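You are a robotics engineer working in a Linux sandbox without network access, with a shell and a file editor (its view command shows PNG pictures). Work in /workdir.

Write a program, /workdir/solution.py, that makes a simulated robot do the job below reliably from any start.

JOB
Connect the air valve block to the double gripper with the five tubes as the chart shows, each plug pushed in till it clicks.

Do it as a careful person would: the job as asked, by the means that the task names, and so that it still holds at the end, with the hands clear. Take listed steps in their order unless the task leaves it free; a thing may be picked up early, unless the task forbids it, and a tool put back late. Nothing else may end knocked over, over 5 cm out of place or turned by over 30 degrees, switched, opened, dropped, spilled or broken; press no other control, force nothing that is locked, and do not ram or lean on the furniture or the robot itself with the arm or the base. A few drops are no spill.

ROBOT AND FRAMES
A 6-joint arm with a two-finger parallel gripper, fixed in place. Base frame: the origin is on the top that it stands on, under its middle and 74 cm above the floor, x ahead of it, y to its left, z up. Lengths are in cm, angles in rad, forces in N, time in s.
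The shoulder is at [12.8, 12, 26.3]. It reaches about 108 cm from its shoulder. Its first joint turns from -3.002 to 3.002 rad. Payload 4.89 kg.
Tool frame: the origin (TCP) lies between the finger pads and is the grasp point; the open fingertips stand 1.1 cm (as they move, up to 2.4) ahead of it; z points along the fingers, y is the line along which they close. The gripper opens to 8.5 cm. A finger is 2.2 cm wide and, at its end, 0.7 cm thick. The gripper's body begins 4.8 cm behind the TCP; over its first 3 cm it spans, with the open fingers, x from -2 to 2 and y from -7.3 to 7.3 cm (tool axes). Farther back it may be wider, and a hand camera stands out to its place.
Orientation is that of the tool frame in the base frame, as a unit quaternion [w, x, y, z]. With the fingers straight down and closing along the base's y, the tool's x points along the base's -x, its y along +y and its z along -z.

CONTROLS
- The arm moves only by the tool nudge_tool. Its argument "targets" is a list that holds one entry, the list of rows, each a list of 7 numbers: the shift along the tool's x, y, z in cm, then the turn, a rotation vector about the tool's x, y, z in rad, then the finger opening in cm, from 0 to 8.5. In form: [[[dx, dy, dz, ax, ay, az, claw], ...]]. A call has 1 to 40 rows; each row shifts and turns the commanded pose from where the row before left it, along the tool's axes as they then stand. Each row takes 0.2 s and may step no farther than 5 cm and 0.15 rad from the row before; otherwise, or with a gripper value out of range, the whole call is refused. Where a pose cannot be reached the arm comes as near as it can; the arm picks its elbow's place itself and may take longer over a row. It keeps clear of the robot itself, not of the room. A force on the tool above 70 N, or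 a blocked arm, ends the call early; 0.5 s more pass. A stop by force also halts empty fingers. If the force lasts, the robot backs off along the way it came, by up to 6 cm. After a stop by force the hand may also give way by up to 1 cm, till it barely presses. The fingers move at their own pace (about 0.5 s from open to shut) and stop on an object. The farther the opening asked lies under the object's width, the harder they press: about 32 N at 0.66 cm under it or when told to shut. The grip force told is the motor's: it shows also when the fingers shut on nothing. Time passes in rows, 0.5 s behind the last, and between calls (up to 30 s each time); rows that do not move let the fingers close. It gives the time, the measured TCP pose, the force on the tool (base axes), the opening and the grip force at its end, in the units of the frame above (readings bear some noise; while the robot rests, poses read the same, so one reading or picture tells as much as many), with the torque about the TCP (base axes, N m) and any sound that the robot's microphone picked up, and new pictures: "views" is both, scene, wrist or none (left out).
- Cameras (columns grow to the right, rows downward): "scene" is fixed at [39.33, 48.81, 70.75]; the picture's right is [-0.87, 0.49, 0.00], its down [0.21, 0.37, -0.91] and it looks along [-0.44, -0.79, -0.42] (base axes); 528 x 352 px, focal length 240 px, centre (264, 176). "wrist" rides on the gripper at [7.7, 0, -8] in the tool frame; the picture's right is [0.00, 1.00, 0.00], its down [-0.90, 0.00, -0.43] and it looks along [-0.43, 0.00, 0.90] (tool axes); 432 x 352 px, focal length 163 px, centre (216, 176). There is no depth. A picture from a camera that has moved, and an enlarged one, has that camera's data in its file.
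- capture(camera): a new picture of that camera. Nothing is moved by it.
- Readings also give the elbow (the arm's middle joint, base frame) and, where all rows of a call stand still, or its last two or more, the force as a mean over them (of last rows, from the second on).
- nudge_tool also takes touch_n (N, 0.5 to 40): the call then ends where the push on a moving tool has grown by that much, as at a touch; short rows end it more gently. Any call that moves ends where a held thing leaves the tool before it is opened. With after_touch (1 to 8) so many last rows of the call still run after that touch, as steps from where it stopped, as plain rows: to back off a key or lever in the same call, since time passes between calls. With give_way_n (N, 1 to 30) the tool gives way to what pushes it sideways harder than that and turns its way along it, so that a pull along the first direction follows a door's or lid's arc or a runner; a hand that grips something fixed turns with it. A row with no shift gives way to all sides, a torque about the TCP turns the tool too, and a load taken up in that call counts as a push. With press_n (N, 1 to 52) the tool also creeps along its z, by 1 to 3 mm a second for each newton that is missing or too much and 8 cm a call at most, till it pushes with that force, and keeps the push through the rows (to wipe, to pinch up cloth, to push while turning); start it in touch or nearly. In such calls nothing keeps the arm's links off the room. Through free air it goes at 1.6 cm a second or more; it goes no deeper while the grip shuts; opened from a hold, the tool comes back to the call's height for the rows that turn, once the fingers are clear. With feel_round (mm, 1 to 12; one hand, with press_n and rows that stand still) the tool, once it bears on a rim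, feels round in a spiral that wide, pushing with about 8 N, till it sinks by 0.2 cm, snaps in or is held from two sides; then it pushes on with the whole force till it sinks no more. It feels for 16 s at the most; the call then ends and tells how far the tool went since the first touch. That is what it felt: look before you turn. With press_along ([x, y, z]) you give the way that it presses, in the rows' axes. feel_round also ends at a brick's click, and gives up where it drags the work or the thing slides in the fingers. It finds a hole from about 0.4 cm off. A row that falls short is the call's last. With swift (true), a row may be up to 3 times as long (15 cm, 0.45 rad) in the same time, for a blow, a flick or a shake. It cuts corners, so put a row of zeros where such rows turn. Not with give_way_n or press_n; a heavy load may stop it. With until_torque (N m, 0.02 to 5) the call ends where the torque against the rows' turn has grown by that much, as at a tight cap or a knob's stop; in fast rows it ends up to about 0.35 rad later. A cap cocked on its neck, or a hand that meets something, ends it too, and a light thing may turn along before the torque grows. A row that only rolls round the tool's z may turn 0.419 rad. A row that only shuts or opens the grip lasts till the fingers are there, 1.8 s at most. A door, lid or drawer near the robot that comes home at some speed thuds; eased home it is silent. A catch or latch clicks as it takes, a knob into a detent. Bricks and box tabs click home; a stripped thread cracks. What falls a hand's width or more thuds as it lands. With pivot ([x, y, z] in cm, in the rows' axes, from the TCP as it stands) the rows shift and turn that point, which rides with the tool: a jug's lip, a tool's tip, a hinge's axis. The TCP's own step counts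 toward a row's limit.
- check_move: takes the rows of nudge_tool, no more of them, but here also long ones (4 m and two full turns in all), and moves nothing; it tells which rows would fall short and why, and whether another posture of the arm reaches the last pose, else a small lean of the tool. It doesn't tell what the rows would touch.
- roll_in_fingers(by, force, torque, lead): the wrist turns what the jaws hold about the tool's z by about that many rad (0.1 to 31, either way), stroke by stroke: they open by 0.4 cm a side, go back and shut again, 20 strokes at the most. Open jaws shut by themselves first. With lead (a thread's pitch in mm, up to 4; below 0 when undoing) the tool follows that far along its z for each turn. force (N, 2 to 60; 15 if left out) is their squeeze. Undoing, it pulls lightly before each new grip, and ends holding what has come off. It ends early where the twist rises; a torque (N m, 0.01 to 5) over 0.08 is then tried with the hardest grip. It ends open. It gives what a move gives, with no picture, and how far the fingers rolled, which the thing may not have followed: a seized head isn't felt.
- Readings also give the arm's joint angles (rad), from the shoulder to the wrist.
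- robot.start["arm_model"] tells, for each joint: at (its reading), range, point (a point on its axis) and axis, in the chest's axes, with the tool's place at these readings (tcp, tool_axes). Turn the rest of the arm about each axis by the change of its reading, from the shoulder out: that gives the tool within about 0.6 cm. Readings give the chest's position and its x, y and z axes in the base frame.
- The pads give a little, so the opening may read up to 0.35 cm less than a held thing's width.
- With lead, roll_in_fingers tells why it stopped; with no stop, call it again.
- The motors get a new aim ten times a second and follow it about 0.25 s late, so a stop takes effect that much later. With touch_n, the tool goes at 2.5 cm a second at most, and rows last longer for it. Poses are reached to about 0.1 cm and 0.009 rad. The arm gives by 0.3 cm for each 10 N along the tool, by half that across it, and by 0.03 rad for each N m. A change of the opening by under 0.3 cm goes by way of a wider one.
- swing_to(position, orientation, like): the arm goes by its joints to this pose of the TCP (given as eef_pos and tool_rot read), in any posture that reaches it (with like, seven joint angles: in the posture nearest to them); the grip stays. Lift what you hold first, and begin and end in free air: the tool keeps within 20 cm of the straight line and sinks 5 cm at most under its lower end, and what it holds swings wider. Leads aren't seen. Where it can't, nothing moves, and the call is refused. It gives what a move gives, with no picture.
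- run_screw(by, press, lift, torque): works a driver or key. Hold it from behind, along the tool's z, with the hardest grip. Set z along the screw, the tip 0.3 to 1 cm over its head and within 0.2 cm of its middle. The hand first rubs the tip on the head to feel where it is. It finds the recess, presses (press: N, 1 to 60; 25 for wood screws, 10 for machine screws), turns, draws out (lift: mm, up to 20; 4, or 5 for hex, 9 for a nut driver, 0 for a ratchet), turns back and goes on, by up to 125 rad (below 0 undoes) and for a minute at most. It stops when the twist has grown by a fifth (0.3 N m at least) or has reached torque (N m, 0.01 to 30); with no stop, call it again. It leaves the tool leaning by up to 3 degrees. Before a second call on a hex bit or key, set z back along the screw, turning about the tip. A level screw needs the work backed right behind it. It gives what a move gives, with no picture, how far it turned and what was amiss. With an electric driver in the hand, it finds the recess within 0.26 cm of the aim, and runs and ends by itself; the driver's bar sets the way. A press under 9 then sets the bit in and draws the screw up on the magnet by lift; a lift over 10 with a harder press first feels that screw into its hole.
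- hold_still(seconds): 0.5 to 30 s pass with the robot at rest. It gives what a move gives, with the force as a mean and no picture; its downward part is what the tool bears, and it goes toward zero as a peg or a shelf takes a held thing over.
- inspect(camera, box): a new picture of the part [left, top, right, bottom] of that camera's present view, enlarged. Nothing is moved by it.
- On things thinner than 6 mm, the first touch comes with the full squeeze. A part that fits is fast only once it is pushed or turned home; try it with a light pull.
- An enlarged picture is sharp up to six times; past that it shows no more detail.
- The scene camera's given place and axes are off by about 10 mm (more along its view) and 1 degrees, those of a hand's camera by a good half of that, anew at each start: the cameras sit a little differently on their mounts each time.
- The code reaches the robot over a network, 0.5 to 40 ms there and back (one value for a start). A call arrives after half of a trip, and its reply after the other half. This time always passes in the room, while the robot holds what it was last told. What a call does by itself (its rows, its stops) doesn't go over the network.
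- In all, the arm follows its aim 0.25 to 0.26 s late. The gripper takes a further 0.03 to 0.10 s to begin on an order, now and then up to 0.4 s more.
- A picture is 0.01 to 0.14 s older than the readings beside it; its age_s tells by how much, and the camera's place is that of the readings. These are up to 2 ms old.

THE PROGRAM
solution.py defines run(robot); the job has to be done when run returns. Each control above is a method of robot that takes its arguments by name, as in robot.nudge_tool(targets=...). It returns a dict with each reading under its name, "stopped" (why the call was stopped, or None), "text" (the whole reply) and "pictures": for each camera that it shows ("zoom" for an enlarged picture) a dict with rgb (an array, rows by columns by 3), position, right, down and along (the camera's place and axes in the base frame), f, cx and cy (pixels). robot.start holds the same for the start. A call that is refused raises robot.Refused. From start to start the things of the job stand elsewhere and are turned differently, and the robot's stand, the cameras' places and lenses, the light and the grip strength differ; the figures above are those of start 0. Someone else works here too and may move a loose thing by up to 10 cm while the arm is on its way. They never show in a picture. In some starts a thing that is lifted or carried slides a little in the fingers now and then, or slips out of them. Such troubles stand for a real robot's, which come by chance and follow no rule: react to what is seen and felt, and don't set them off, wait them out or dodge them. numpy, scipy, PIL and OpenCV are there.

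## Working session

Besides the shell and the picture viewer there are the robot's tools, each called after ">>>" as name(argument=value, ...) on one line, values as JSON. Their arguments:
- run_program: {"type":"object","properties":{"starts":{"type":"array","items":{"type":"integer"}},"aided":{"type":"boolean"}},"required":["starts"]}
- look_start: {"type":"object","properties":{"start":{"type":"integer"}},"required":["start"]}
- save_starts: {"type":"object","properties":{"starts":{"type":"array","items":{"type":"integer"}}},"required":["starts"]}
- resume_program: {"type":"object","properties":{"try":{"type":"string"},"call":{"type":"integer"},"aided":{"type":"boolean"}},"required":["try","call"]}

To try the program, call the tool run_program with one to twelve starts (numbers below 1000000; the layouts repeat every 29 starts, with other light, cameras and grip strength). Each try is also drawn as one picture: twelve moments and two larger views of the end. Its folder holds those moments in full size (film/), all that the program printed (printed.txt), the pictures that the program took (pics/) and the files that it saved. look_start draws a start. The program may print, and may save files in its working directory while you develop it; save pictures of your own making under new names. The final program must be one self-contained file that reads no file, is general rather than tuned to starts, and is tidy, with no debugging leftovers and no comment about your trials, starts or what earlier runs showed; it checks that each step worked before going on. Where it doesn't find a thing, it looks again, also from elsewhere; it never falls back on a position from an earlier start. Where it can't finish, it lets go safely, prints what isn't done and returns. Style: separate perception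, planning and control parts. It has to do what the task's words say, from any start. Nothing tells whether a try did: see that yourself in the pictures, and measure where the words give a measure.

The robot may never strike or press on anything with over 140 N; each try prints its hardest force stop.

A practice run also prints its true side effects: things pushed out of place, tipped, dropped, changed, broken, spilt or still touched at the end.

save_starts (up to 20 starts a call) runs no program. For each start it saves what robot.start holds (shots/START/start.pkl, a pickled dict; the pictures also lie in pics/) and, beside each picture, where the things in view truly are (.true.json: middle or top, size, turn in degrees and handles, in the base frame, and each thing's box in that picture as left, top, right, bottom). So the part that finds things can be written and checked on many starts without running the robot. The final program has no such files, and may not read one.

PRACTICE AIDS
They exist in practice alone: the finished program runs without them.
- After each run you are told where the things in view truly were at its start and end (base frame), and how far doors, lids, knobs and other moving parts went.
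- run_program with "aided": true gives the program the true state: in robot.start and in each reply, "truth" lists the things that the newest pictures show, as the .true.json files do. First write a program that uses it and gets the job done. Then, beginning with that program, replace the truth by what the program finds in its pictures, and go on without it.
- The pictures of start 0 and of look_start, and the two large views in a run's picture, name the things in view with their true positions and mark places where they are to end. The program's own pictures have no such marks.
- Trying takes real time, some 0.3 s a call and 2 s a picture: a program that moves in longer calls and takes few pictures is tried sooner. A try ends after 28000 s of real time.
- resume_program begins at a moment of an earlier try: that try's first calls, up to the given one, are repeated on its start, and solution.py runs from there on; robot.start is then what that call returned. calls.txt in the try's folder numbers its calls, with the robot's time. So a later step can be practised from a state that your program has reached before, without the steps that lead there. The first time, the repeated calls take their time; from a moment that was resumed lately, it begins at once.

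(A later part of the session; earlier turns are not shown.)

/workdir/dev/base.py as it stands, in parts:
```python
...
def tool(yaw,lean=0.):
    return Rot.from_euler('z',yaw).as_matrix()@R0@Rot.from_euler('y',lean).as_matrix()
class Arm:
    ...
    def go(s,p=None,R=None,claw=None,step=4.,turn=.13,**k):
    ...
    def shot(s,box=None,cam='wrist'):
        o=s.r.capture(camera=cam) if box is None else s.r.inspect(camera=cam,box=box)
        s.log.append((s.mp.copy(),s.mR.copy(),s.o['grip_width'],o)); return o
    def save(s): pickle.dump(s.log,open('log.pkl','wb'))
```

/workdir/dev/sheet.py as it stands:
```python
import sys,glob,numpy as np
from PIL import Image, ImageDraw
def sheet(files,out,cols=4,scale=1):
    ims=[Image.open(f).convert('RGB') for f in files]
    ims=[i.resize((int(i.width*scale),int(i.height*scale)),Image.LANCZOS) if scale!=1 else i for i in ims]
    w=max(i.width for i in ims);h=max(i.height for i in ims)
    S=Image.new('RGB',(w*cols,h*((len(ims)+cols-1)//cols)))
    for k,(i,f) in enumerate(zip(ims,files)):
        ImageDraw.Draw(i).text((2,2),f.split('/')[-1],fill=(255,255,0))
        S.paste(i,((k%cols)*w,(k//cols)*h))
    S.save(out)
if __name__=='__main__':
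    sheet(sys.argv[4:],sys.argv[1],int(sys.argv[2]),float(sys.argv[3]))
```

View /workdir/pics/a.png

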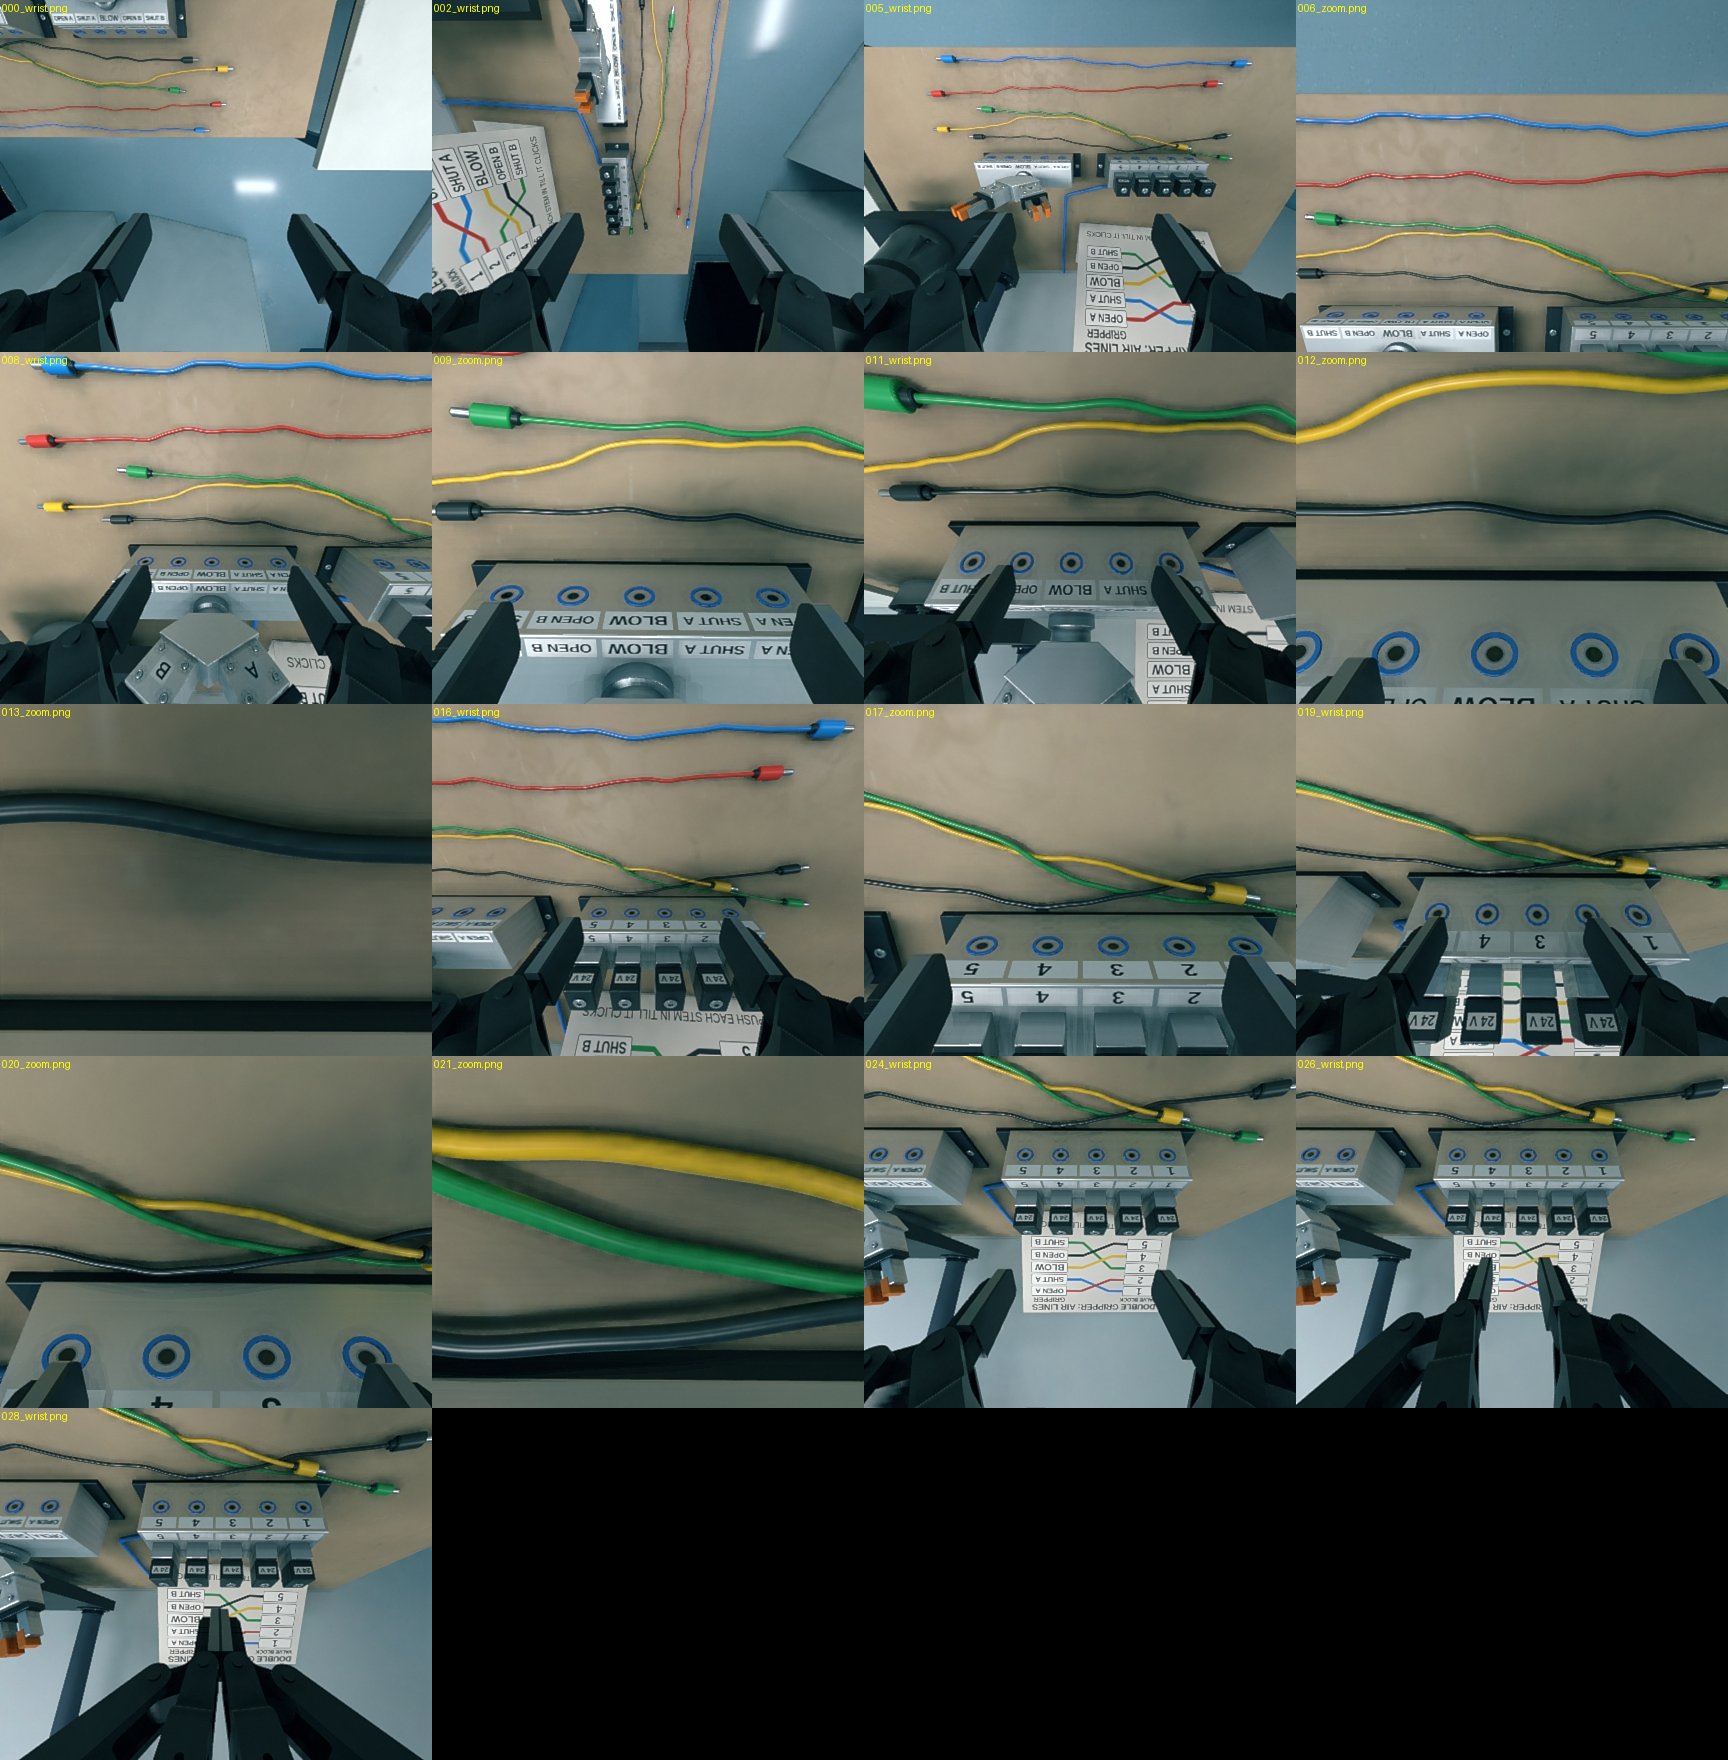

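View /workdir/runs/003_start0/film.png

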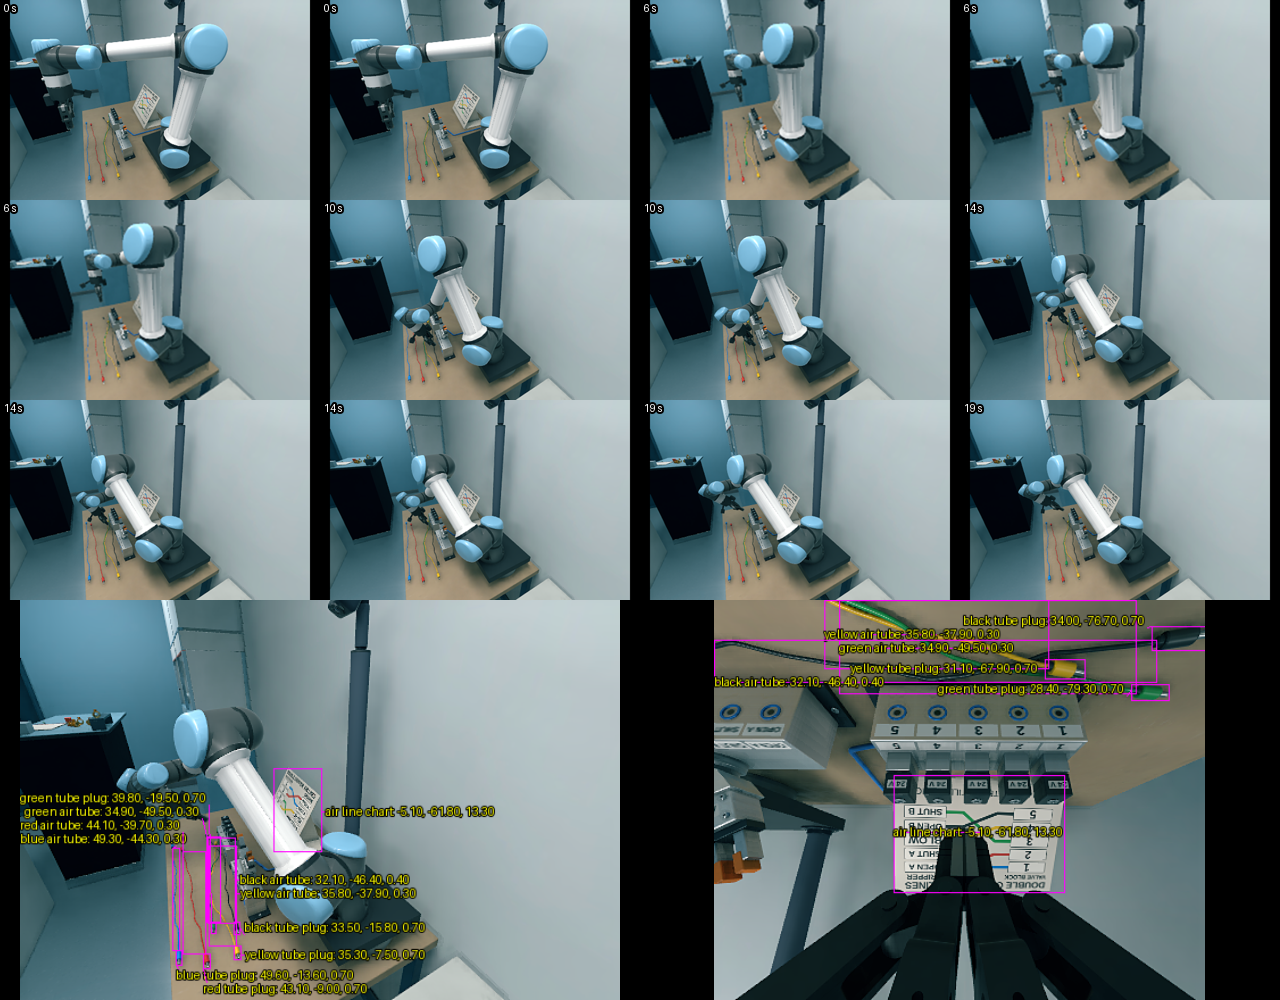

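```bash
cd /workdir; head -c 2500 runs/003_start0/printed.txt; ls runs/003_start0/film; python3 - <<'EOF'
import json,glob,numpy as np
for i in range(20):
    T={}
    for c in ('scene','wrist'):
        for t in json.load(open(f'shots/{i}/pics/000_{c}.true.json'))['things']:
            if 'air tube' in t['name']: T[t['name'].split()[0]]=t['corners']
    print(i,' | '.join(k[:3]+' '+' '.join('(%.0f,%.0f,%.1f)'%tuple(p) for p in sorted(set(map(tuple,v)),key=lambda p:p[1])) for k,v in sorted(T.items())))
EOF
```

```text
go [ 35. -42.  40.] err [ 0.24 -0.12 -0.24] [ 0.0028  0.     -0.0028] q [-1.229, 0.016, 0.0, 1.677, 1.689, 1.569, 0.344] F [-0.4, -0.4, 0.2] w 8.52 None
{'stopped': None, 'text': 'taken', 'taken': '', 'truth': [{'name': 'blue air tube', 'centre': [49.3, -44.3, 0.3], 'corners': [[49.6, -15.5, 0.7], [48.9, -73.1, 0.7], [48.9, -73.1, 0.7], [49.6, -15.5, 0.7]], 'top_z': 0.7}, {'name': 'blue tube plug', 'centre': [48.9, -75.1, 0.7], 'size': [1.4, 1.4, 4.3], 'yaw': -1.0, 'tilt': 90, 'foot_top_z': [0.0, 1.4]}, {'name': 'blue tube plug', 'centre': [49.6, -13.6, 0.7], 'size': [1.4, 1.4, 4.3], 'yaw': 179.0, 'tilt': 90, 'foot_top_z': [0.0, 1.4]}, {'name': 'red air tube', 'centre': [44.1, -39.7, 0.3], 'corners': [[43.1, -10.9, 0.7], [45.2, -68.5, 0.7], [45.2, -68.5, 0.7], [43.1, -10.9, 0.7]], 'top_z': 0.7}, {'name': 'red tube plug', 'centre': [45.2, -70.4, 0.7], 'size': [1.4, 1.4, 4.3], 'yaw': 3.0, 'tilt': 90, 'foot_top_z': [0.0, 1.4]}, {'name': 'red tube plug', 'centre': [43.1, -9.0, 0.7], 'size': [1.4, 1.4, 4.3], 'yaw': -178.0, 'tilt': 90, 'foot_top_z': [0.0, 1.4]}, {'name': 'green air tube', 'centre': [34.9, -49.5, 0.3], 'corners': [[28.6, -77.4, 0.7], [28.6, -77.4, 0.7], [39.7, -21.4, 0.7], [39.7, -21.4, 0.7]], 'top_z': 0.7}, {'name': 'green tube plug', 'centre':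 [39.8, -19.5, 0.7], 'size': [1.4, 1.4, 4.3], 'yaw': 174.0, 'tilt': 90, 'foot_top_z': [-0.1, 1.5]}, {'name': 'yellow air tube', 'centre': [35.8, -37.9, 0.3], 'corners': [[31.5, -66.0, 0.8], [31.5, -66.0, 0.8], [35.3, -9.5, 0.7], [35.3, -9.5, 0.7]], 'top_z': 0.8}, {'name': 'yellow tube plug', 'centre': [31.1, -67.9, 0.7], 'size': [1.4, 1.4, 4.3], 'yaw': 152.0, 'tilt': 88, 'foot_top_z': [-0.1, 1.5]}, {'name': 'yellow tube plug', 'centre': [35.3, -7.5, 0.7], 'size': [1.4, 1.4, 4.3], 'yaw': 0.0, 'tilt': 90, 'foot_top_z': [0.0, 1.4]}, {'name': 'black air tube', 'centre': [32.1, -46.4, 0.4], 'corners': [[33.5, -17.7, 0.7], [33.6, -74.8, 0.7], [33.6, -74.8, 0.7], [33.5, -17.7, 0.7]], 'top_z': 0.7}, {'name': 'black tube plug', 'centre': [34.0, -76.7, 0.7], 'size': [1.4, 1.4, 4.3], 'yaw': -170.0, 'tilt': 90, 'foot_top_z': [-0.1, 1.5]}, {'name': 'black tube plug', 'centre': [33.5, -15.8, 0.7], 'size': [1.4, 1.4, 4.3], 'yaw': 1.0, 'tilt': 90, 'foot_top_z': [-0.1, 1.5]}]}
go [ 35. -42.  35.] err [ 0.08 -0.08 -0.05] [0.002 0.    0.001] q [-1.232, 0.033, 0.0, 1.785, 1.817, 1.571, 1.908] F [-0.5, -0.7, 0.2] w 8.52 None
{'stopped': None, 'text': '2.00 times; it has an f, cx and cy of its own', '2.00 times; it has an f, cx00_0s.png
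01_0s.png
02_6s.png
03_6s.png
04_6s.png
05_10s.png
06_10s.png
07_14s.png
08_14s.png
09_14s.png
10_19s.png
11_19s.png
0 bla (34,-75,0.7) (34,-18,0.7) | blu (49,-73,0.7) (50,-16,0.7) | gre (29,-77,0.7) (40,-21,0.7) | red (45,-68,0.7) (43,-11,0.7) | yel (32,-66,0.8) (35,-10,0.7)
1 bla (31,-79,0.7) (35,-23,0.7) | blu (42,-81,0.7) (38,-24,0.7) | gre (28,-71,0.7) (39,-16,0.7) | red (40,-73,0.7) (44,-16,0.7) | yel (30,-66,0.7) (35,-8,0.7)
2 bla (30,-75,0.7) (25,-18,0.7) | blu (41,-83,0.7) (41,-26,0.7) | gre (33,-85,0.7) (36,-27,0.7) | red (41,-72,0.7) (38,-14,0.7) | yel (32,-68,0.7) (27,-10,0.7)
3 bla (27,-65,0.7) (24,-8,0.7) | blu (44,-69,0.7) (43,-12,0.7) | gre (34,-73,0.7) (37,-15,0.7) | red (41,-62,0.7) (40,-4,0.7) | yel (32,-50,0.7) (27,7,0.7)
4 bla (36,-71,0.7) (34,-14,0.7) | blu (45,-75,0.7) (46,-18,0.7) | gre (42,-73,0.7) (42,-15,0.7) | red (45,-65,0.7) (47,-7,0.7) | yel (49,-62,0.7) (42,-5,0.7)
5 bla (33,-75,0.7) (27,-18,0.7) | blu (44,-80,0.7) (44,-22,0.7) | gre (27,-67,0.7) (26,-9,0.7) | red (40,-69,0.7) (39,-12,0.7) | yel (33,-56,0.7) (38,1,0.7)
6 bla (30,-81,0.7) (35,-24,0.7) | blu (38,-87,0.7) (40,-30,0.7) | gre (32,-89,0.7) (32,-31,0.7) | red (45,-75,0.7) (44,-18,0.7) | yel (40,-71,0.7) (49,-16,0.7)
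7 bla (35,-83,0.7) (31,-26,0.7) | blu (40,-86,0.7) (44,-29,0.7) | gre (38,-80,0.7) (32,-22,0.7) | red (40,-63,0.7) (34,-6,0.7) | yel (28,-70,0.7) (36,-13,0.8)
8 bla (30,-81,0.7) (32,-24,0.7) | blu (48,-80,0.7) (48,-22,0.7) | gre (42,-73,0.7) (43,-15,0.7) | red (45,-60,0.7) (47,-3,0.7) | yel (33,-64,0.7) (35,-6,0.7)
9 bla (38,-77,0.7) (35,-20,0.7) | blu (48,-79,0.7) (45,-22,0.7) | gre (42,-67,0.7) (46,-9,0.7) | red (46,-74,0.7) (47,-17,0.7) | yel (32,-68,0.7) (31,-10,0.7)
10 bla (34,-75,0.7) (30,-17,0.7) | blu (50,-82,0.7) (47,-24,0.7) | gre (44,-80,0.7) (42,-22,0.7) | red (43,-72,0.7) (48,-15,0.7) | yel (38,-70,0.7) (39,-13,0.7)
11 bla (29,-72,0.7) (32,-15,0.7) | blu (39,-89,0.7) (42,-31,0.7) | gre (33,-87,0.7) (35,-30,0.7) | red (40,-71,0.7) (40,-13,0.7) | yel (37,-70,0.7) (25,-14,0.7)
12 bla (30,-67,0.7) (28,-9,0.7) | blu (44,-67,0.7) (45,-10,0.7) | gre (34,-70,0.7) (36,-14,0.7) | red (39,-56,0.7) (44,1,0.7) | yel (33,-54,0.7) (39,-1,0.7)
13 bla (65,-27,0.7) (32,19,0.7) | blu (80,-38,0.7) (35,-4,0.7) | gre (77,-32,0.7) (37,9,0.7) | red (65,-33,0.7) (30,13,0.7) | yel (57,-25,0.7) (15,14,0.7)
14 bla (30,-71,0.7) (32,-13,0.7) | blu (40,-74,0.7) (47,-17,0.7) | gre (48,-68,0.7) (41,-11,0.7) | red (46,-54,0.7) (49,3,0.7) | yel (37,-57,0.7) (32,0,0.7)
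15 bla (31,-79,0.7) (33,-22,0.7) | blu (49,-75,0.7) (49,-17,0.7) | gre (40,-80,0.7) (40,-23,0.7) | red (46,-66,0.7) (45,-9,0.7) | yel (38,-71,0.7) (42,-15,0.7)
16 bla (38,-72,0.7) (34,-14,0.7) | blu (36,-86,0.7) (30,-29,0.7) | gre (39,-78,0.7) (42,-20,0.7) | red (44,-70,0.7) (46,-12,0.7) | yel (37,-62,0.7) (39,-5,0.7)
17 bla (42,-76,0.7) (36,-19,0.7) | blu (48,-64,0.7) (49,-6,0.7) | gre (31,-82,0.7) (34,-25,0.7) | red (45,-68,0.7) (44,-10,0.7) | yel (30,-61,0.7) (41,-10,0.6) (41,-9,0.7)
18 bla (29,-73,0.7) (24,-16,0.7) | blu (33,-90,0.7) (27,-35,0.7) | gre (38,-84,0.7) (35,-26,0.7) | red (39,-78,0.7) (43,-20,0.7) | yel (27,-65,0.7) (35,-9,0.7)
19 bla (35,-74,0.7) (36,-17,0.7) | blu (46,-72,0.7) (45,-15,0.7) | gre (39,-72,0.7) (41,-15,0.7) | red (44,-61,0.7) (49,-4,0.7) | yel (31,-58,0.7) (37,-2,0.7)
```

```bash
cd /workdir; python3 dev/sheet.py pics/a.png 4 0.9 shots/1[2-9]/pics/000_scene.png shots/13/pics/000_wrist.png shots/14/pics/000_wrist.png shots/17/pics/000_wrist.png shots/18/pics/000_wrist.png
```

```text
(no output)
```

View /workdir/pics/a.png

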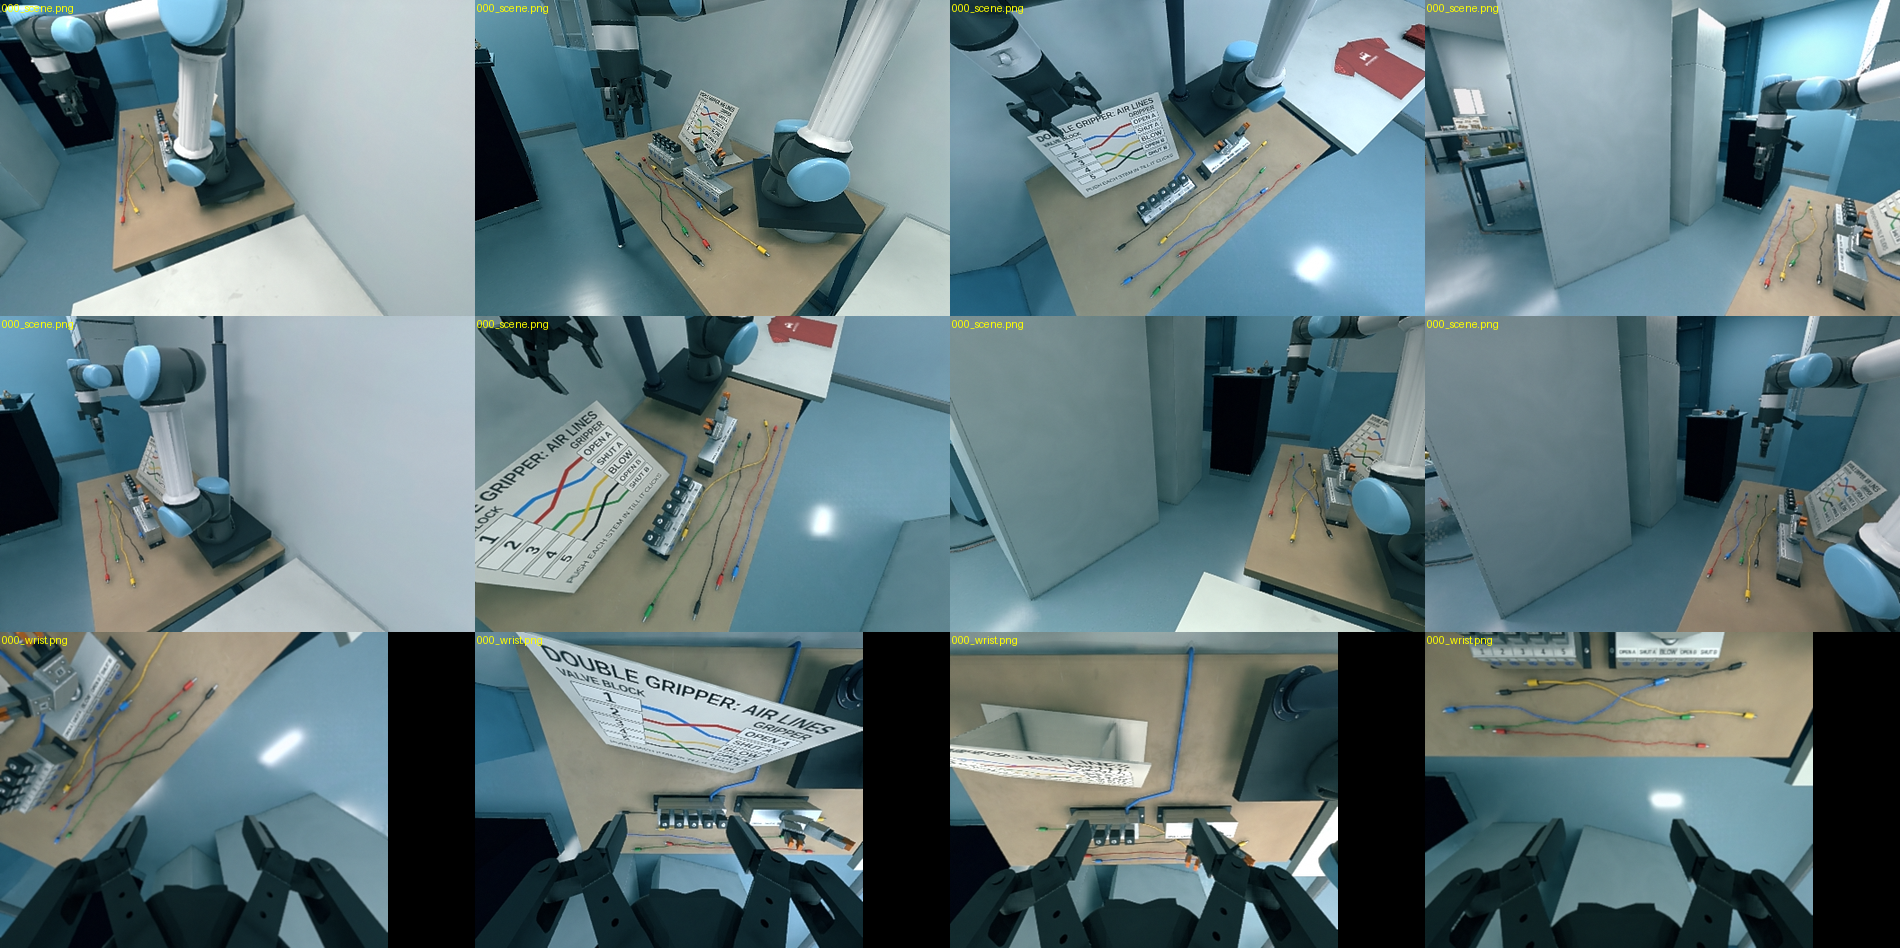

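```bash
cd /workdir; cat > dev/t1.py <<'EOF'
import pickle,numpy as np,cv2
from scipy.spatial.transform import Rotation as Rot
from scipy.optimize import least_squares
L=pickle.load(open('runs/003_start0/log.pkl','rb'))
def rings(rgb):
    f=rgb.astype(np.float32)
    b=(f[...,2]-f[...,0])/(f.sum(2)+30)
    m=(b>0.16).astype(np.uint8)
    cs,h=cv2.findContours(m,cv2.RETR_CCOMP,cv2.CHAIN_APPROX_NONE)
    out=[]
    for i,c in enumerate(cs):
        if h[0][i][3]>=0 and len(c)>12:
            p=cs[h[0][i][3]]
            e1=cv2.fitEllipse(c);e2=cv2.fitEllipse(p)
            if np.hypot(e1[0][0]-e2[0][0],e1[0][1]-e2[0][1])<1.0 and max(e2[1])<1.9*max(e1[1]):
                out.append(((np.array(e1[0])+e2[0])/2+0.5,max(e1[1]),max(e2[1])))
    return out
obs=[]
for k,(p,R,w,o) in enumerate(L):
    for c,P in o['pictures'].items():
        if c=='scene':continue
        r=rings(P['rgb'])
        C=np.c_[P['right'],P['down'],P['along']]
        for uv,a,b in r:
            d=C@np.array([(uv[0]-P['cx'])/P['f'],(uv[1]-P['cy'])/P['f'],1])
            t=(29.0-P['position'][0])/d[0]
            X=P['position']+t*d
            print(k,c,np.round(uv,1),np.round(X,2),round(a*t/P['f'],2),round(b*t/P['f'],2))
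            obs.append((k,P,C,uv,X))
ys=[]
ids=[]
for o in obs:
    for j,y in enumerate(ys):
        if abs(y-o[4][1])<1.6: ids.append(j);break
    else: ys.append(o[4][1]);ids.append(len(ys)-1)
def res(x):
    out=[]
    for o,j in zip(obs,ids):
        k,P,C,uv,_=o
        X=x[8+3*j:11+3*j]
        q=Rot.from_rotvec(x[3:6]).as_matrix().T@(C.T@(X-P['position'])-x[:3])
        n=q[:2]/q[2];n=n*(1+x[6]+x[7]*(n@n))
        out+=list((n*P['f']+[P['cx'],P['cy']]-uv)*163/P['f'])
    return np.r_[out,x[:3]*.01,x[3:8]*.1]
x0=np.r_[np.zeros(8),np.ravel([[29,y,4] for y in ys])]
s=least_squares(res,x0)
print(s.x[:8].round(4));print(s.x[8:].reshape(-1,3).round(2));print(np.std(s.fun))
print(np.sqrt(np.diag(np.linalg.inv(s.jac.T@s.jac)))[:11]*np.std(s.fun))
EOF
python3 dev/t1.py
```

```text
2 zoom [291.9 316.2] [ 29.   -51.79   3.29] 1.55 1.96
3 wrist [417.7 212.2] [ 29.   -57.3    4.88] 2.53 3.26
3 wrist [384.2 212. ] [ 29.   -52.75   4.86] 2.21 2.95
3 wrist [278.6 211. ] [ 29.   -38.38   4.72] 1.79 2.28
3 wrist [245.1 210.6] [ 29.   -33.8    4.68] 1.69 2.1
3 wrist [211.8 210.3] [ 29.   -29.24   4.62] 1.8 1.99
4 zoom [341.1 245.8] [ 29.   -38.38   4.69] 1.72 2.36
4 zoom [274.2 245.1] [ 29.   -33.8    4.65] 1.66 2.17
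4 zoom [207.4 244.5] [ 29.   -29.22   4.6 ] 1.64 2.11
4 zoom [140.9 243.9] [ 29.   -24.64   4.56] 1.71 2.17
5 wrist [257.1 211.5] [ 29.   -33.87   4.93] 1.89 2.32
5 wrist [207.4 211.1] [ 29.   -29.13   4.89] 1.76 2.17
5 wrist [108.5 210.5] [ 29.   -19.64   4.82] 2.09 2.56
6 zoom [298.4 302.9] [ 29.   -33.88   4.93] 1.81 2.34
6 zoom [198.7 302.2] [ 29.   -29.12   4.89] 1.73 2.23
9 wrist [298.6 209.2] [ 29.  -68.6   4.7] 1.75 2.4
9 wrist [265.7 209.1] [ 29.   -64.04   4.67] 1.74 2.16
9 wrist [232.6 209.1] [ 29.   -59.46   4.66] 1.75 2.01
9 wrist [199.7 209. ] [ 29.   -54.88   4.61] 1.68 2.01
9 wrist [166.9 208.9] [ 29.   -50.32   4.58] 1.82 2.09
10 zoom [315.  242.6] [ 29.   -64.01   4.71] 0.49 0.69
10 zoom [315.4 242.3] [ 29.   -64.04   4.68] 1.7 2.25
10 zoom [249.4 242.1] [ 29.   -59.47   4.63] 1.62 2.14
10 zoom [183.5 241.9] [ 29.   -54.89   4.6 ] 1.67 2.12
10 zoom [117.8 241.7] [ 29.   -50.31   4.56] 1.73 2.21
11 wrist [342.2 211.8] [ 29.   -69.11   4.93] 2.12 2.73
11 wrist [241.4 210.9] [ 29.   -59.52   4.86] 1.81 2.23
11 wrist [191.2 210.4] [ 29.   -54.74   4.82] 1.85 2.24
12 zoom [266.8 301.6] [ 29.   -59.51   4.85] 1.79 2.29
12 zoom [166.5 300.7] [ 29.   -54.73   4.82] 1.78 2.28
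15 wrist [303.6  99.6] [ 29.   -68.99   3.5 ] 1.87 2.2
15 wrist [267.9  99.4] [ 29.   -64.26   3.48] 1.79 2.16
15 wrist [232.3  99.2] [ 29.   -59.56   3.46] 1.83 2.12
15 wrist [196.7  99. ] [ 29.   -54.85   3.44] 1.8 2.1
15 wrist [161.1  98.9] [ 29.   -50.17   3.43] 1.8 2.09
15 wrist [49.9 98.5] [ 29.   -35.54   3.39] 1.87 2.32
15 wrist [14.3 98.4] [ 29.   -30.9    3.39] 1.94 2.36
16 wrist [303.5  99.6] [ 29.   -68.99   3.49] 1.85 2.2
16 wrist [267.8  99.5] [ 29.   -64.26   3.49] 1.77 2.15
16 wrist [232.3  99.3] [ 29.   -59.55   3.47] 1.8 2.08
16 wrist [196.7  99.2] [ 29.   -54.86   3.46] 1.81 2.08
16 wrist [161.2  99.1] [ 29.   -50.17   3.45] 1.8 2.09
16 wrist [49.9 98.6] [ 29.   -35.55   3.4 ] 1.87 2.34
16 wrist [14.4 98.5] [ 29.   -30.91   3.4 ] 1.93 2.37
17 wrist [303.6  99.6] [ 29.   -69.     3.48] 1.79 2.19
17 wrist [267.9  99.5] [ 29.   -64.26   3.47] 1.77 2.13
17 wrist [232.3  99.3] [ 29.   -59.56   3.45] 1.79 2.12
17 wrist [196.8  99.2] [ 29.   -54.87   3.44] 1.79 2.1
17 wrist [161.1  99.1] [ 29.   -50.17   3.44] 1.81 2.09
17 wrist [49.9 98.5] [ 29.   -35.54   3.37] 1.88 2.35
17 wrist [14.5 98.5] [ 29.   -30.91   3.39] 1.96 2.38
[-4.288   0.1683  1.6058  0.0064 -0.0084 -0.0051 -0.007  -0.0052]
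[[ 2.9500000e+01 -4.6460000e+01  4.8800000e+00]
 [-7.7652300e+03 -1.5760990e+04 -1.0317810e+04]
 [-3.9290491e+05 -2.4316240e+05 -5.2086629e+05]
 [ 2.9490000e+01 -2.9010000e+01  4.8500000e+00]
 [ 2.9490000e+01 -2.4830000e+01  4.8400000e+00]
 [ 1.6808550e+04 -6.4744800e+03  2.2234310e+04]
 [ 2.9610700e+04 -2.1418800e+04  1.3166630e+04]
 [ 2.9520000e+01 -6.3200000e+01  4.8400000e+00]
 [ 2.9490000e+01 -5.9020000e+01  4.8300000e+00]
 [ 2.9460000e+01 -5.4830000e+01  4.8000000e+00]
 [ 2.9460000e+01 -5.0630000e+01  4.7900000e+00]
 [ 2.2790000e+01 -4.3490000e+01 -1.7700000e+00]
 [-1.1587000e+02  1.5906000e+02 -1.3882000e+02]
 [ 2.4860000e+01 -2.1330000e+01  1.2000000e-01]]
0.04359409071324046
[1.33774462e+00 1.64001110e-02 4.60672082e-02 7.00274532e-04
 3.29454779e-04 1.95111306e-04 2.32235581e-03 9.96337230e-04
 2.03427346e-02 1.33782488e+00 1.97013273e-02]/workdir/dev/t1.py:48: RuntimeWarning: invalid value encountered in sqrt
  print(np.sqrt(np.diag(np.linalg.inv(s.jac.T@s.jac)))[:11]*np.std(s.fun))
```

```bash
cd /workdir; cat dev/base.py > solution.py; cat >> solution.py <<'EOF'
def aim(a,X,z):
    P=a.r.capture(camera='wrist')['pictures']['wrist'] if not hasattr(a,'P') else a.P
    C=np.c_[P['right'],P['down'],P['along']];q=C.T@(np.array(X)-P['position'])
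    u,v=q[:2]/q[2]*P['f']+[P['cx'],P['cy']]
    w,h=432/z,352/z
    l=int(np.clip(u-w/2,0,432-w));t=int(np.clip(v-h/2,0,352-h))
    return [l,t,l+int(w),t+int(h)]
def look(a,X,z):
    a.P=a.shot()['pictures']['wrist']
    return a.shot(aim(a,X,z))
def run(robot):
    a=Arm(robot)
    a.go([45,-42,35],tool(0,0.6))
    a.shot()
    for y in (-29,-59):
        for p,R in (([44,y,14],tool(0,1.1)),([42,y+8,14],tool(0.6,1.0)),([42,y-8,14],tool(-0.6,1.0)),([38,y,8],tool(0,0.785))):
            a.go(p,R); look(a,[28,y,4.5],2)
    a.go([38,-59,8],tool(0,1.3)); look(a,[28,-59,4.5],6)
    a.go([32.5,-59,8],tool(0,0.785)); look(a,[28,-59,4.5],4)
    a.go([40,-59,15],tool(0,0.785))
    a.go([45.2,-70.4,10],tool(np.pi/2,0.785)); look(a,[45.2,-70.4,.7],4)
    a.go([45.2,-69,4],tool(np.pi/2,0.785)); look(a,[45.2,-70.4,.7],6)
    a.go([45.2,-69,4],tool(np.pi/2,0.0)); look(a,[45.2,-70.4,.7],6)
    a.shot([120,180,200,240],'scene')
    a.save()
EOF
```

```text
(no output)
```

>>> run_program(starts=[0], aided=true)

```text
start 0: the program ran to its end; ended at 31 s after 43 calls; force stops 0; side effects: none; picture: runs/004_start0/film.png
truly, at the start (base frame, cm): blue air tube middle [49.3, -44.3, 0.3]; blue tube plug middle [49.6, -13.6, 0.7], turned 179.0 degrees; red air tube middle [44.1, -39.7, 0.3]; red tube plug middle [43.1, -9.0, 0.7], turned -178.0 degrees; green air tube middle [34.9, -49.5, 0.3]; green tube plug middle [39.8, -19.5, 0.7], turned 174.0 degrees; yellow air tube middle [35.8, -37.9, 0.3]; yellow tube plug middle [35.3, -7.5, 0.7], turned 0.0 degrees; black air tube middle [32.1, -46.4, 0.4]; black tube plug middle [33.5, -15.8, 0.7], turned 1.0 degrees
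truly, at the end (base frame, cm): blue air tube middle [49.3, -44.3, 0.3]; blue tube plug middle [48.9, -75.1, 0.7], turned -1.0 degrees; blue tube plug middle [49.6, -13.6, 0.7], turned 179.0 degrees; red air tube middle [44.1, -39.7, 0.3]; red tube plug middle [45.2, -70.4, 0.7], turned 3.0 degrees; red tube plug middle [43.1, -9.0, 0.7], turned -178.0 degrees; green air tube middle [34.9, -49.5, 0.3]; green tube plug middle [28.4, -79.3, 0.7], turned -7.0 degrees; green tube plug middle [39.8, -19.5, 0.7], turned 174.0 degrees; yellow air tube middle [35.8, -37.9, 0.3]; yellow tube plug middle [31.1, -67.9, 0.7], turned 152.0 degrees; yellow tube plug middle [35.3, -7.5, 0.7], turned 0.0 degrees; black air tube middle [32.1, -46.4, 0.4]; black tube plug middle [34.0, -76.7, 0.7], turned -170.0 degrees; black tube plug middle [33.5, -15.8, 0.7], turned 1.0 degrees
go [ 45. -42.  35.] err [ 0.01 -0.17 -0.18] [0.0025 0.0011 0.0013] q [-0.874, 0.445, 0.0, 1.278, 1.306, 2.019, -0.78] F [-0.4, -0.4, 0.2] w 8.52 None
go [ 44. -29.  14.] err [ 0.04 -0.14  0.02] [ 0.0028 -0.0017  0.0007] q [-0.658, 0.74, 0.0, 1.496, 1.241, 2.147, -0.342] F [-0.5, -0.7, 0.2] w 8.52 None
go [ 42. -21.  14.] err [ 0.1   0.12 -0.09] [-0.0038  0.0029 -0.004 ] q [-0.428, 0.487, 0.0, 1.981, 1.784, 2.377, -0.721] F [0.3, 0.0, 0.4] w 8.52 None
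go [ 42. -37.  14.] err [-0.05  0.03  0.19] [-0.0004 -0.0042  0.    ] q [-0.932, 0.815, 0.0, 1.288, 1.131, 1.847, -0.187] F [0.5, -0.1, 0.2] w 8.52 None
go [ 38. -29.   8.] err [-0.1  -0.02  0.2 ] [ 0.0018 -0.001  -0.0008] q [-0.773, 0.572, 0.0, 1.906, 1.859, 2.086, -0.606] F [0.5, 0.3, -0.4] w 8.52 None
go [ 44. -59.  14.] err [-0.17  0.06  0.  ] [ 0.0013  0.0028 -0.0055] q [-0.942, 1.143, 0.0, 0.723, 1.002, 2.374, -0.552] F [0.0, -0.3, 0.5] w 8.52 None
go [ 42. -51.  14.] err [ 0.03  0.03 -0.07] [-0.0018 -0.003   0.0006] q [-0.846, 0.731, 0.0, 1.674, 2.215, 2.559, -1.342] F [-0.6, -0.1, 0.0] w 8.52 None
go [ 42. -67.  14.] err [-0.1   3.75  0.07] [-0.0086 -0.0032  0.2768] q [-1.052, 1.447, 0.0, 0.04, 0.635, 2.164, -0.45] F [-0.2, 0.3, 0.1] w 8.52 None
go [ 38. -59.   8.] err [-1.98  2.46 -0.19] [-0.     -0.0041  0.2779] q [-1.035, 0.819, 0.0, 1.545, 2.119, 2.32, -1.216] F [0.5, -0.5, 0.1] w 8.52 None
go [ 38. -59.   8.] err [-2.14  2.55 -0.12] [-3.800e-03 -1.000e-04  2.803e-01] q [-0.949, 1.012, 0.0, 1.312, 1.449, 2.71, -0.644] F [-0.3, 0.9, -0.5] w 8.52 None
go [ 32.5 -59.    8. ] err [-1.13  1.29  0.41] [ 0.006  -0.003   0.2558] q [-1.105, 0.787, 0.0, 1.606, 2.183, 2.33, -1.281] F [21.0, 10.6, 9.6] w 8.63 None
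go [ 40. -59.  15.] err [-2.24  3.04  0.11] [-0.0003  0.003   0.2825] q [-1.007, 0.717, 0.0, 1.492, 1.939, 2.32, -1.182] F [-0.5, 0.3, 0.2] w 8.5 None
go [ 45.2 -70.4  10. ] err [0.66 4.85 0.14] [-0.0017 -0.0022  0.2803] q [-1.173, 0.859, 0.0, 1.761, 3.402, 1.653, -3.058] F [-0.1, -1.0, 0.6] w 8.5 None
go [ 45.2 -69.    4. ] err [0.62 3.93 6.77] [-0.0009 -0.004   0.2798] q [-1.171, 0.84, 0.0, 1.777, 3.4, 1.653, -3.054] F [0.1, -0.2, 0.2] w 8.5 stopped in row 2: the arm was blocked (forearm on something outside); the commanded pose is now the measured one
go [ 45.2 -69.    4. ] err [0.14 0.01 0.03] [ 0.0042 -0.0014 -0.0028] q [-1.223, 0.988, 0.0, 1.161, 2.147, 1.567, -2.793] F [0.0, 0.2, -0.4] w 8.5 None
```

```bash
cd /workdir; ls runs/004_start0/pics/*.png | xargs -n1 basename | tr '\n' ' '; python3 dev/sheet.py pics/a.png 4 1 $(ls runs/004_start0/pics/*.png | grep zoom) runs/004_start0/film/0[89]*.png
```

```text
000_scene.png 000_wrist.png 002_wrist.png 005_wrist.png 006_zoom.png 008_wrist.png 009_zoom.png 011_wrist.png 012_zoom.png 015_wrist.png 016_zoom.png 018_wrist.png 019_zoom.png 022_wrist.png 023_zoom.png 025_wrist.png 026_zoom.png 028_wrist.png 029_zoom.png 032_wrist.png 033_zoom.png 035_wrist.png 036_zoom.png 040_wrist.png 041_zoom.png 043_wrist.png 044_zoom.png 046_wrist.png 047_zoom.png 048_zoom.png 
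```

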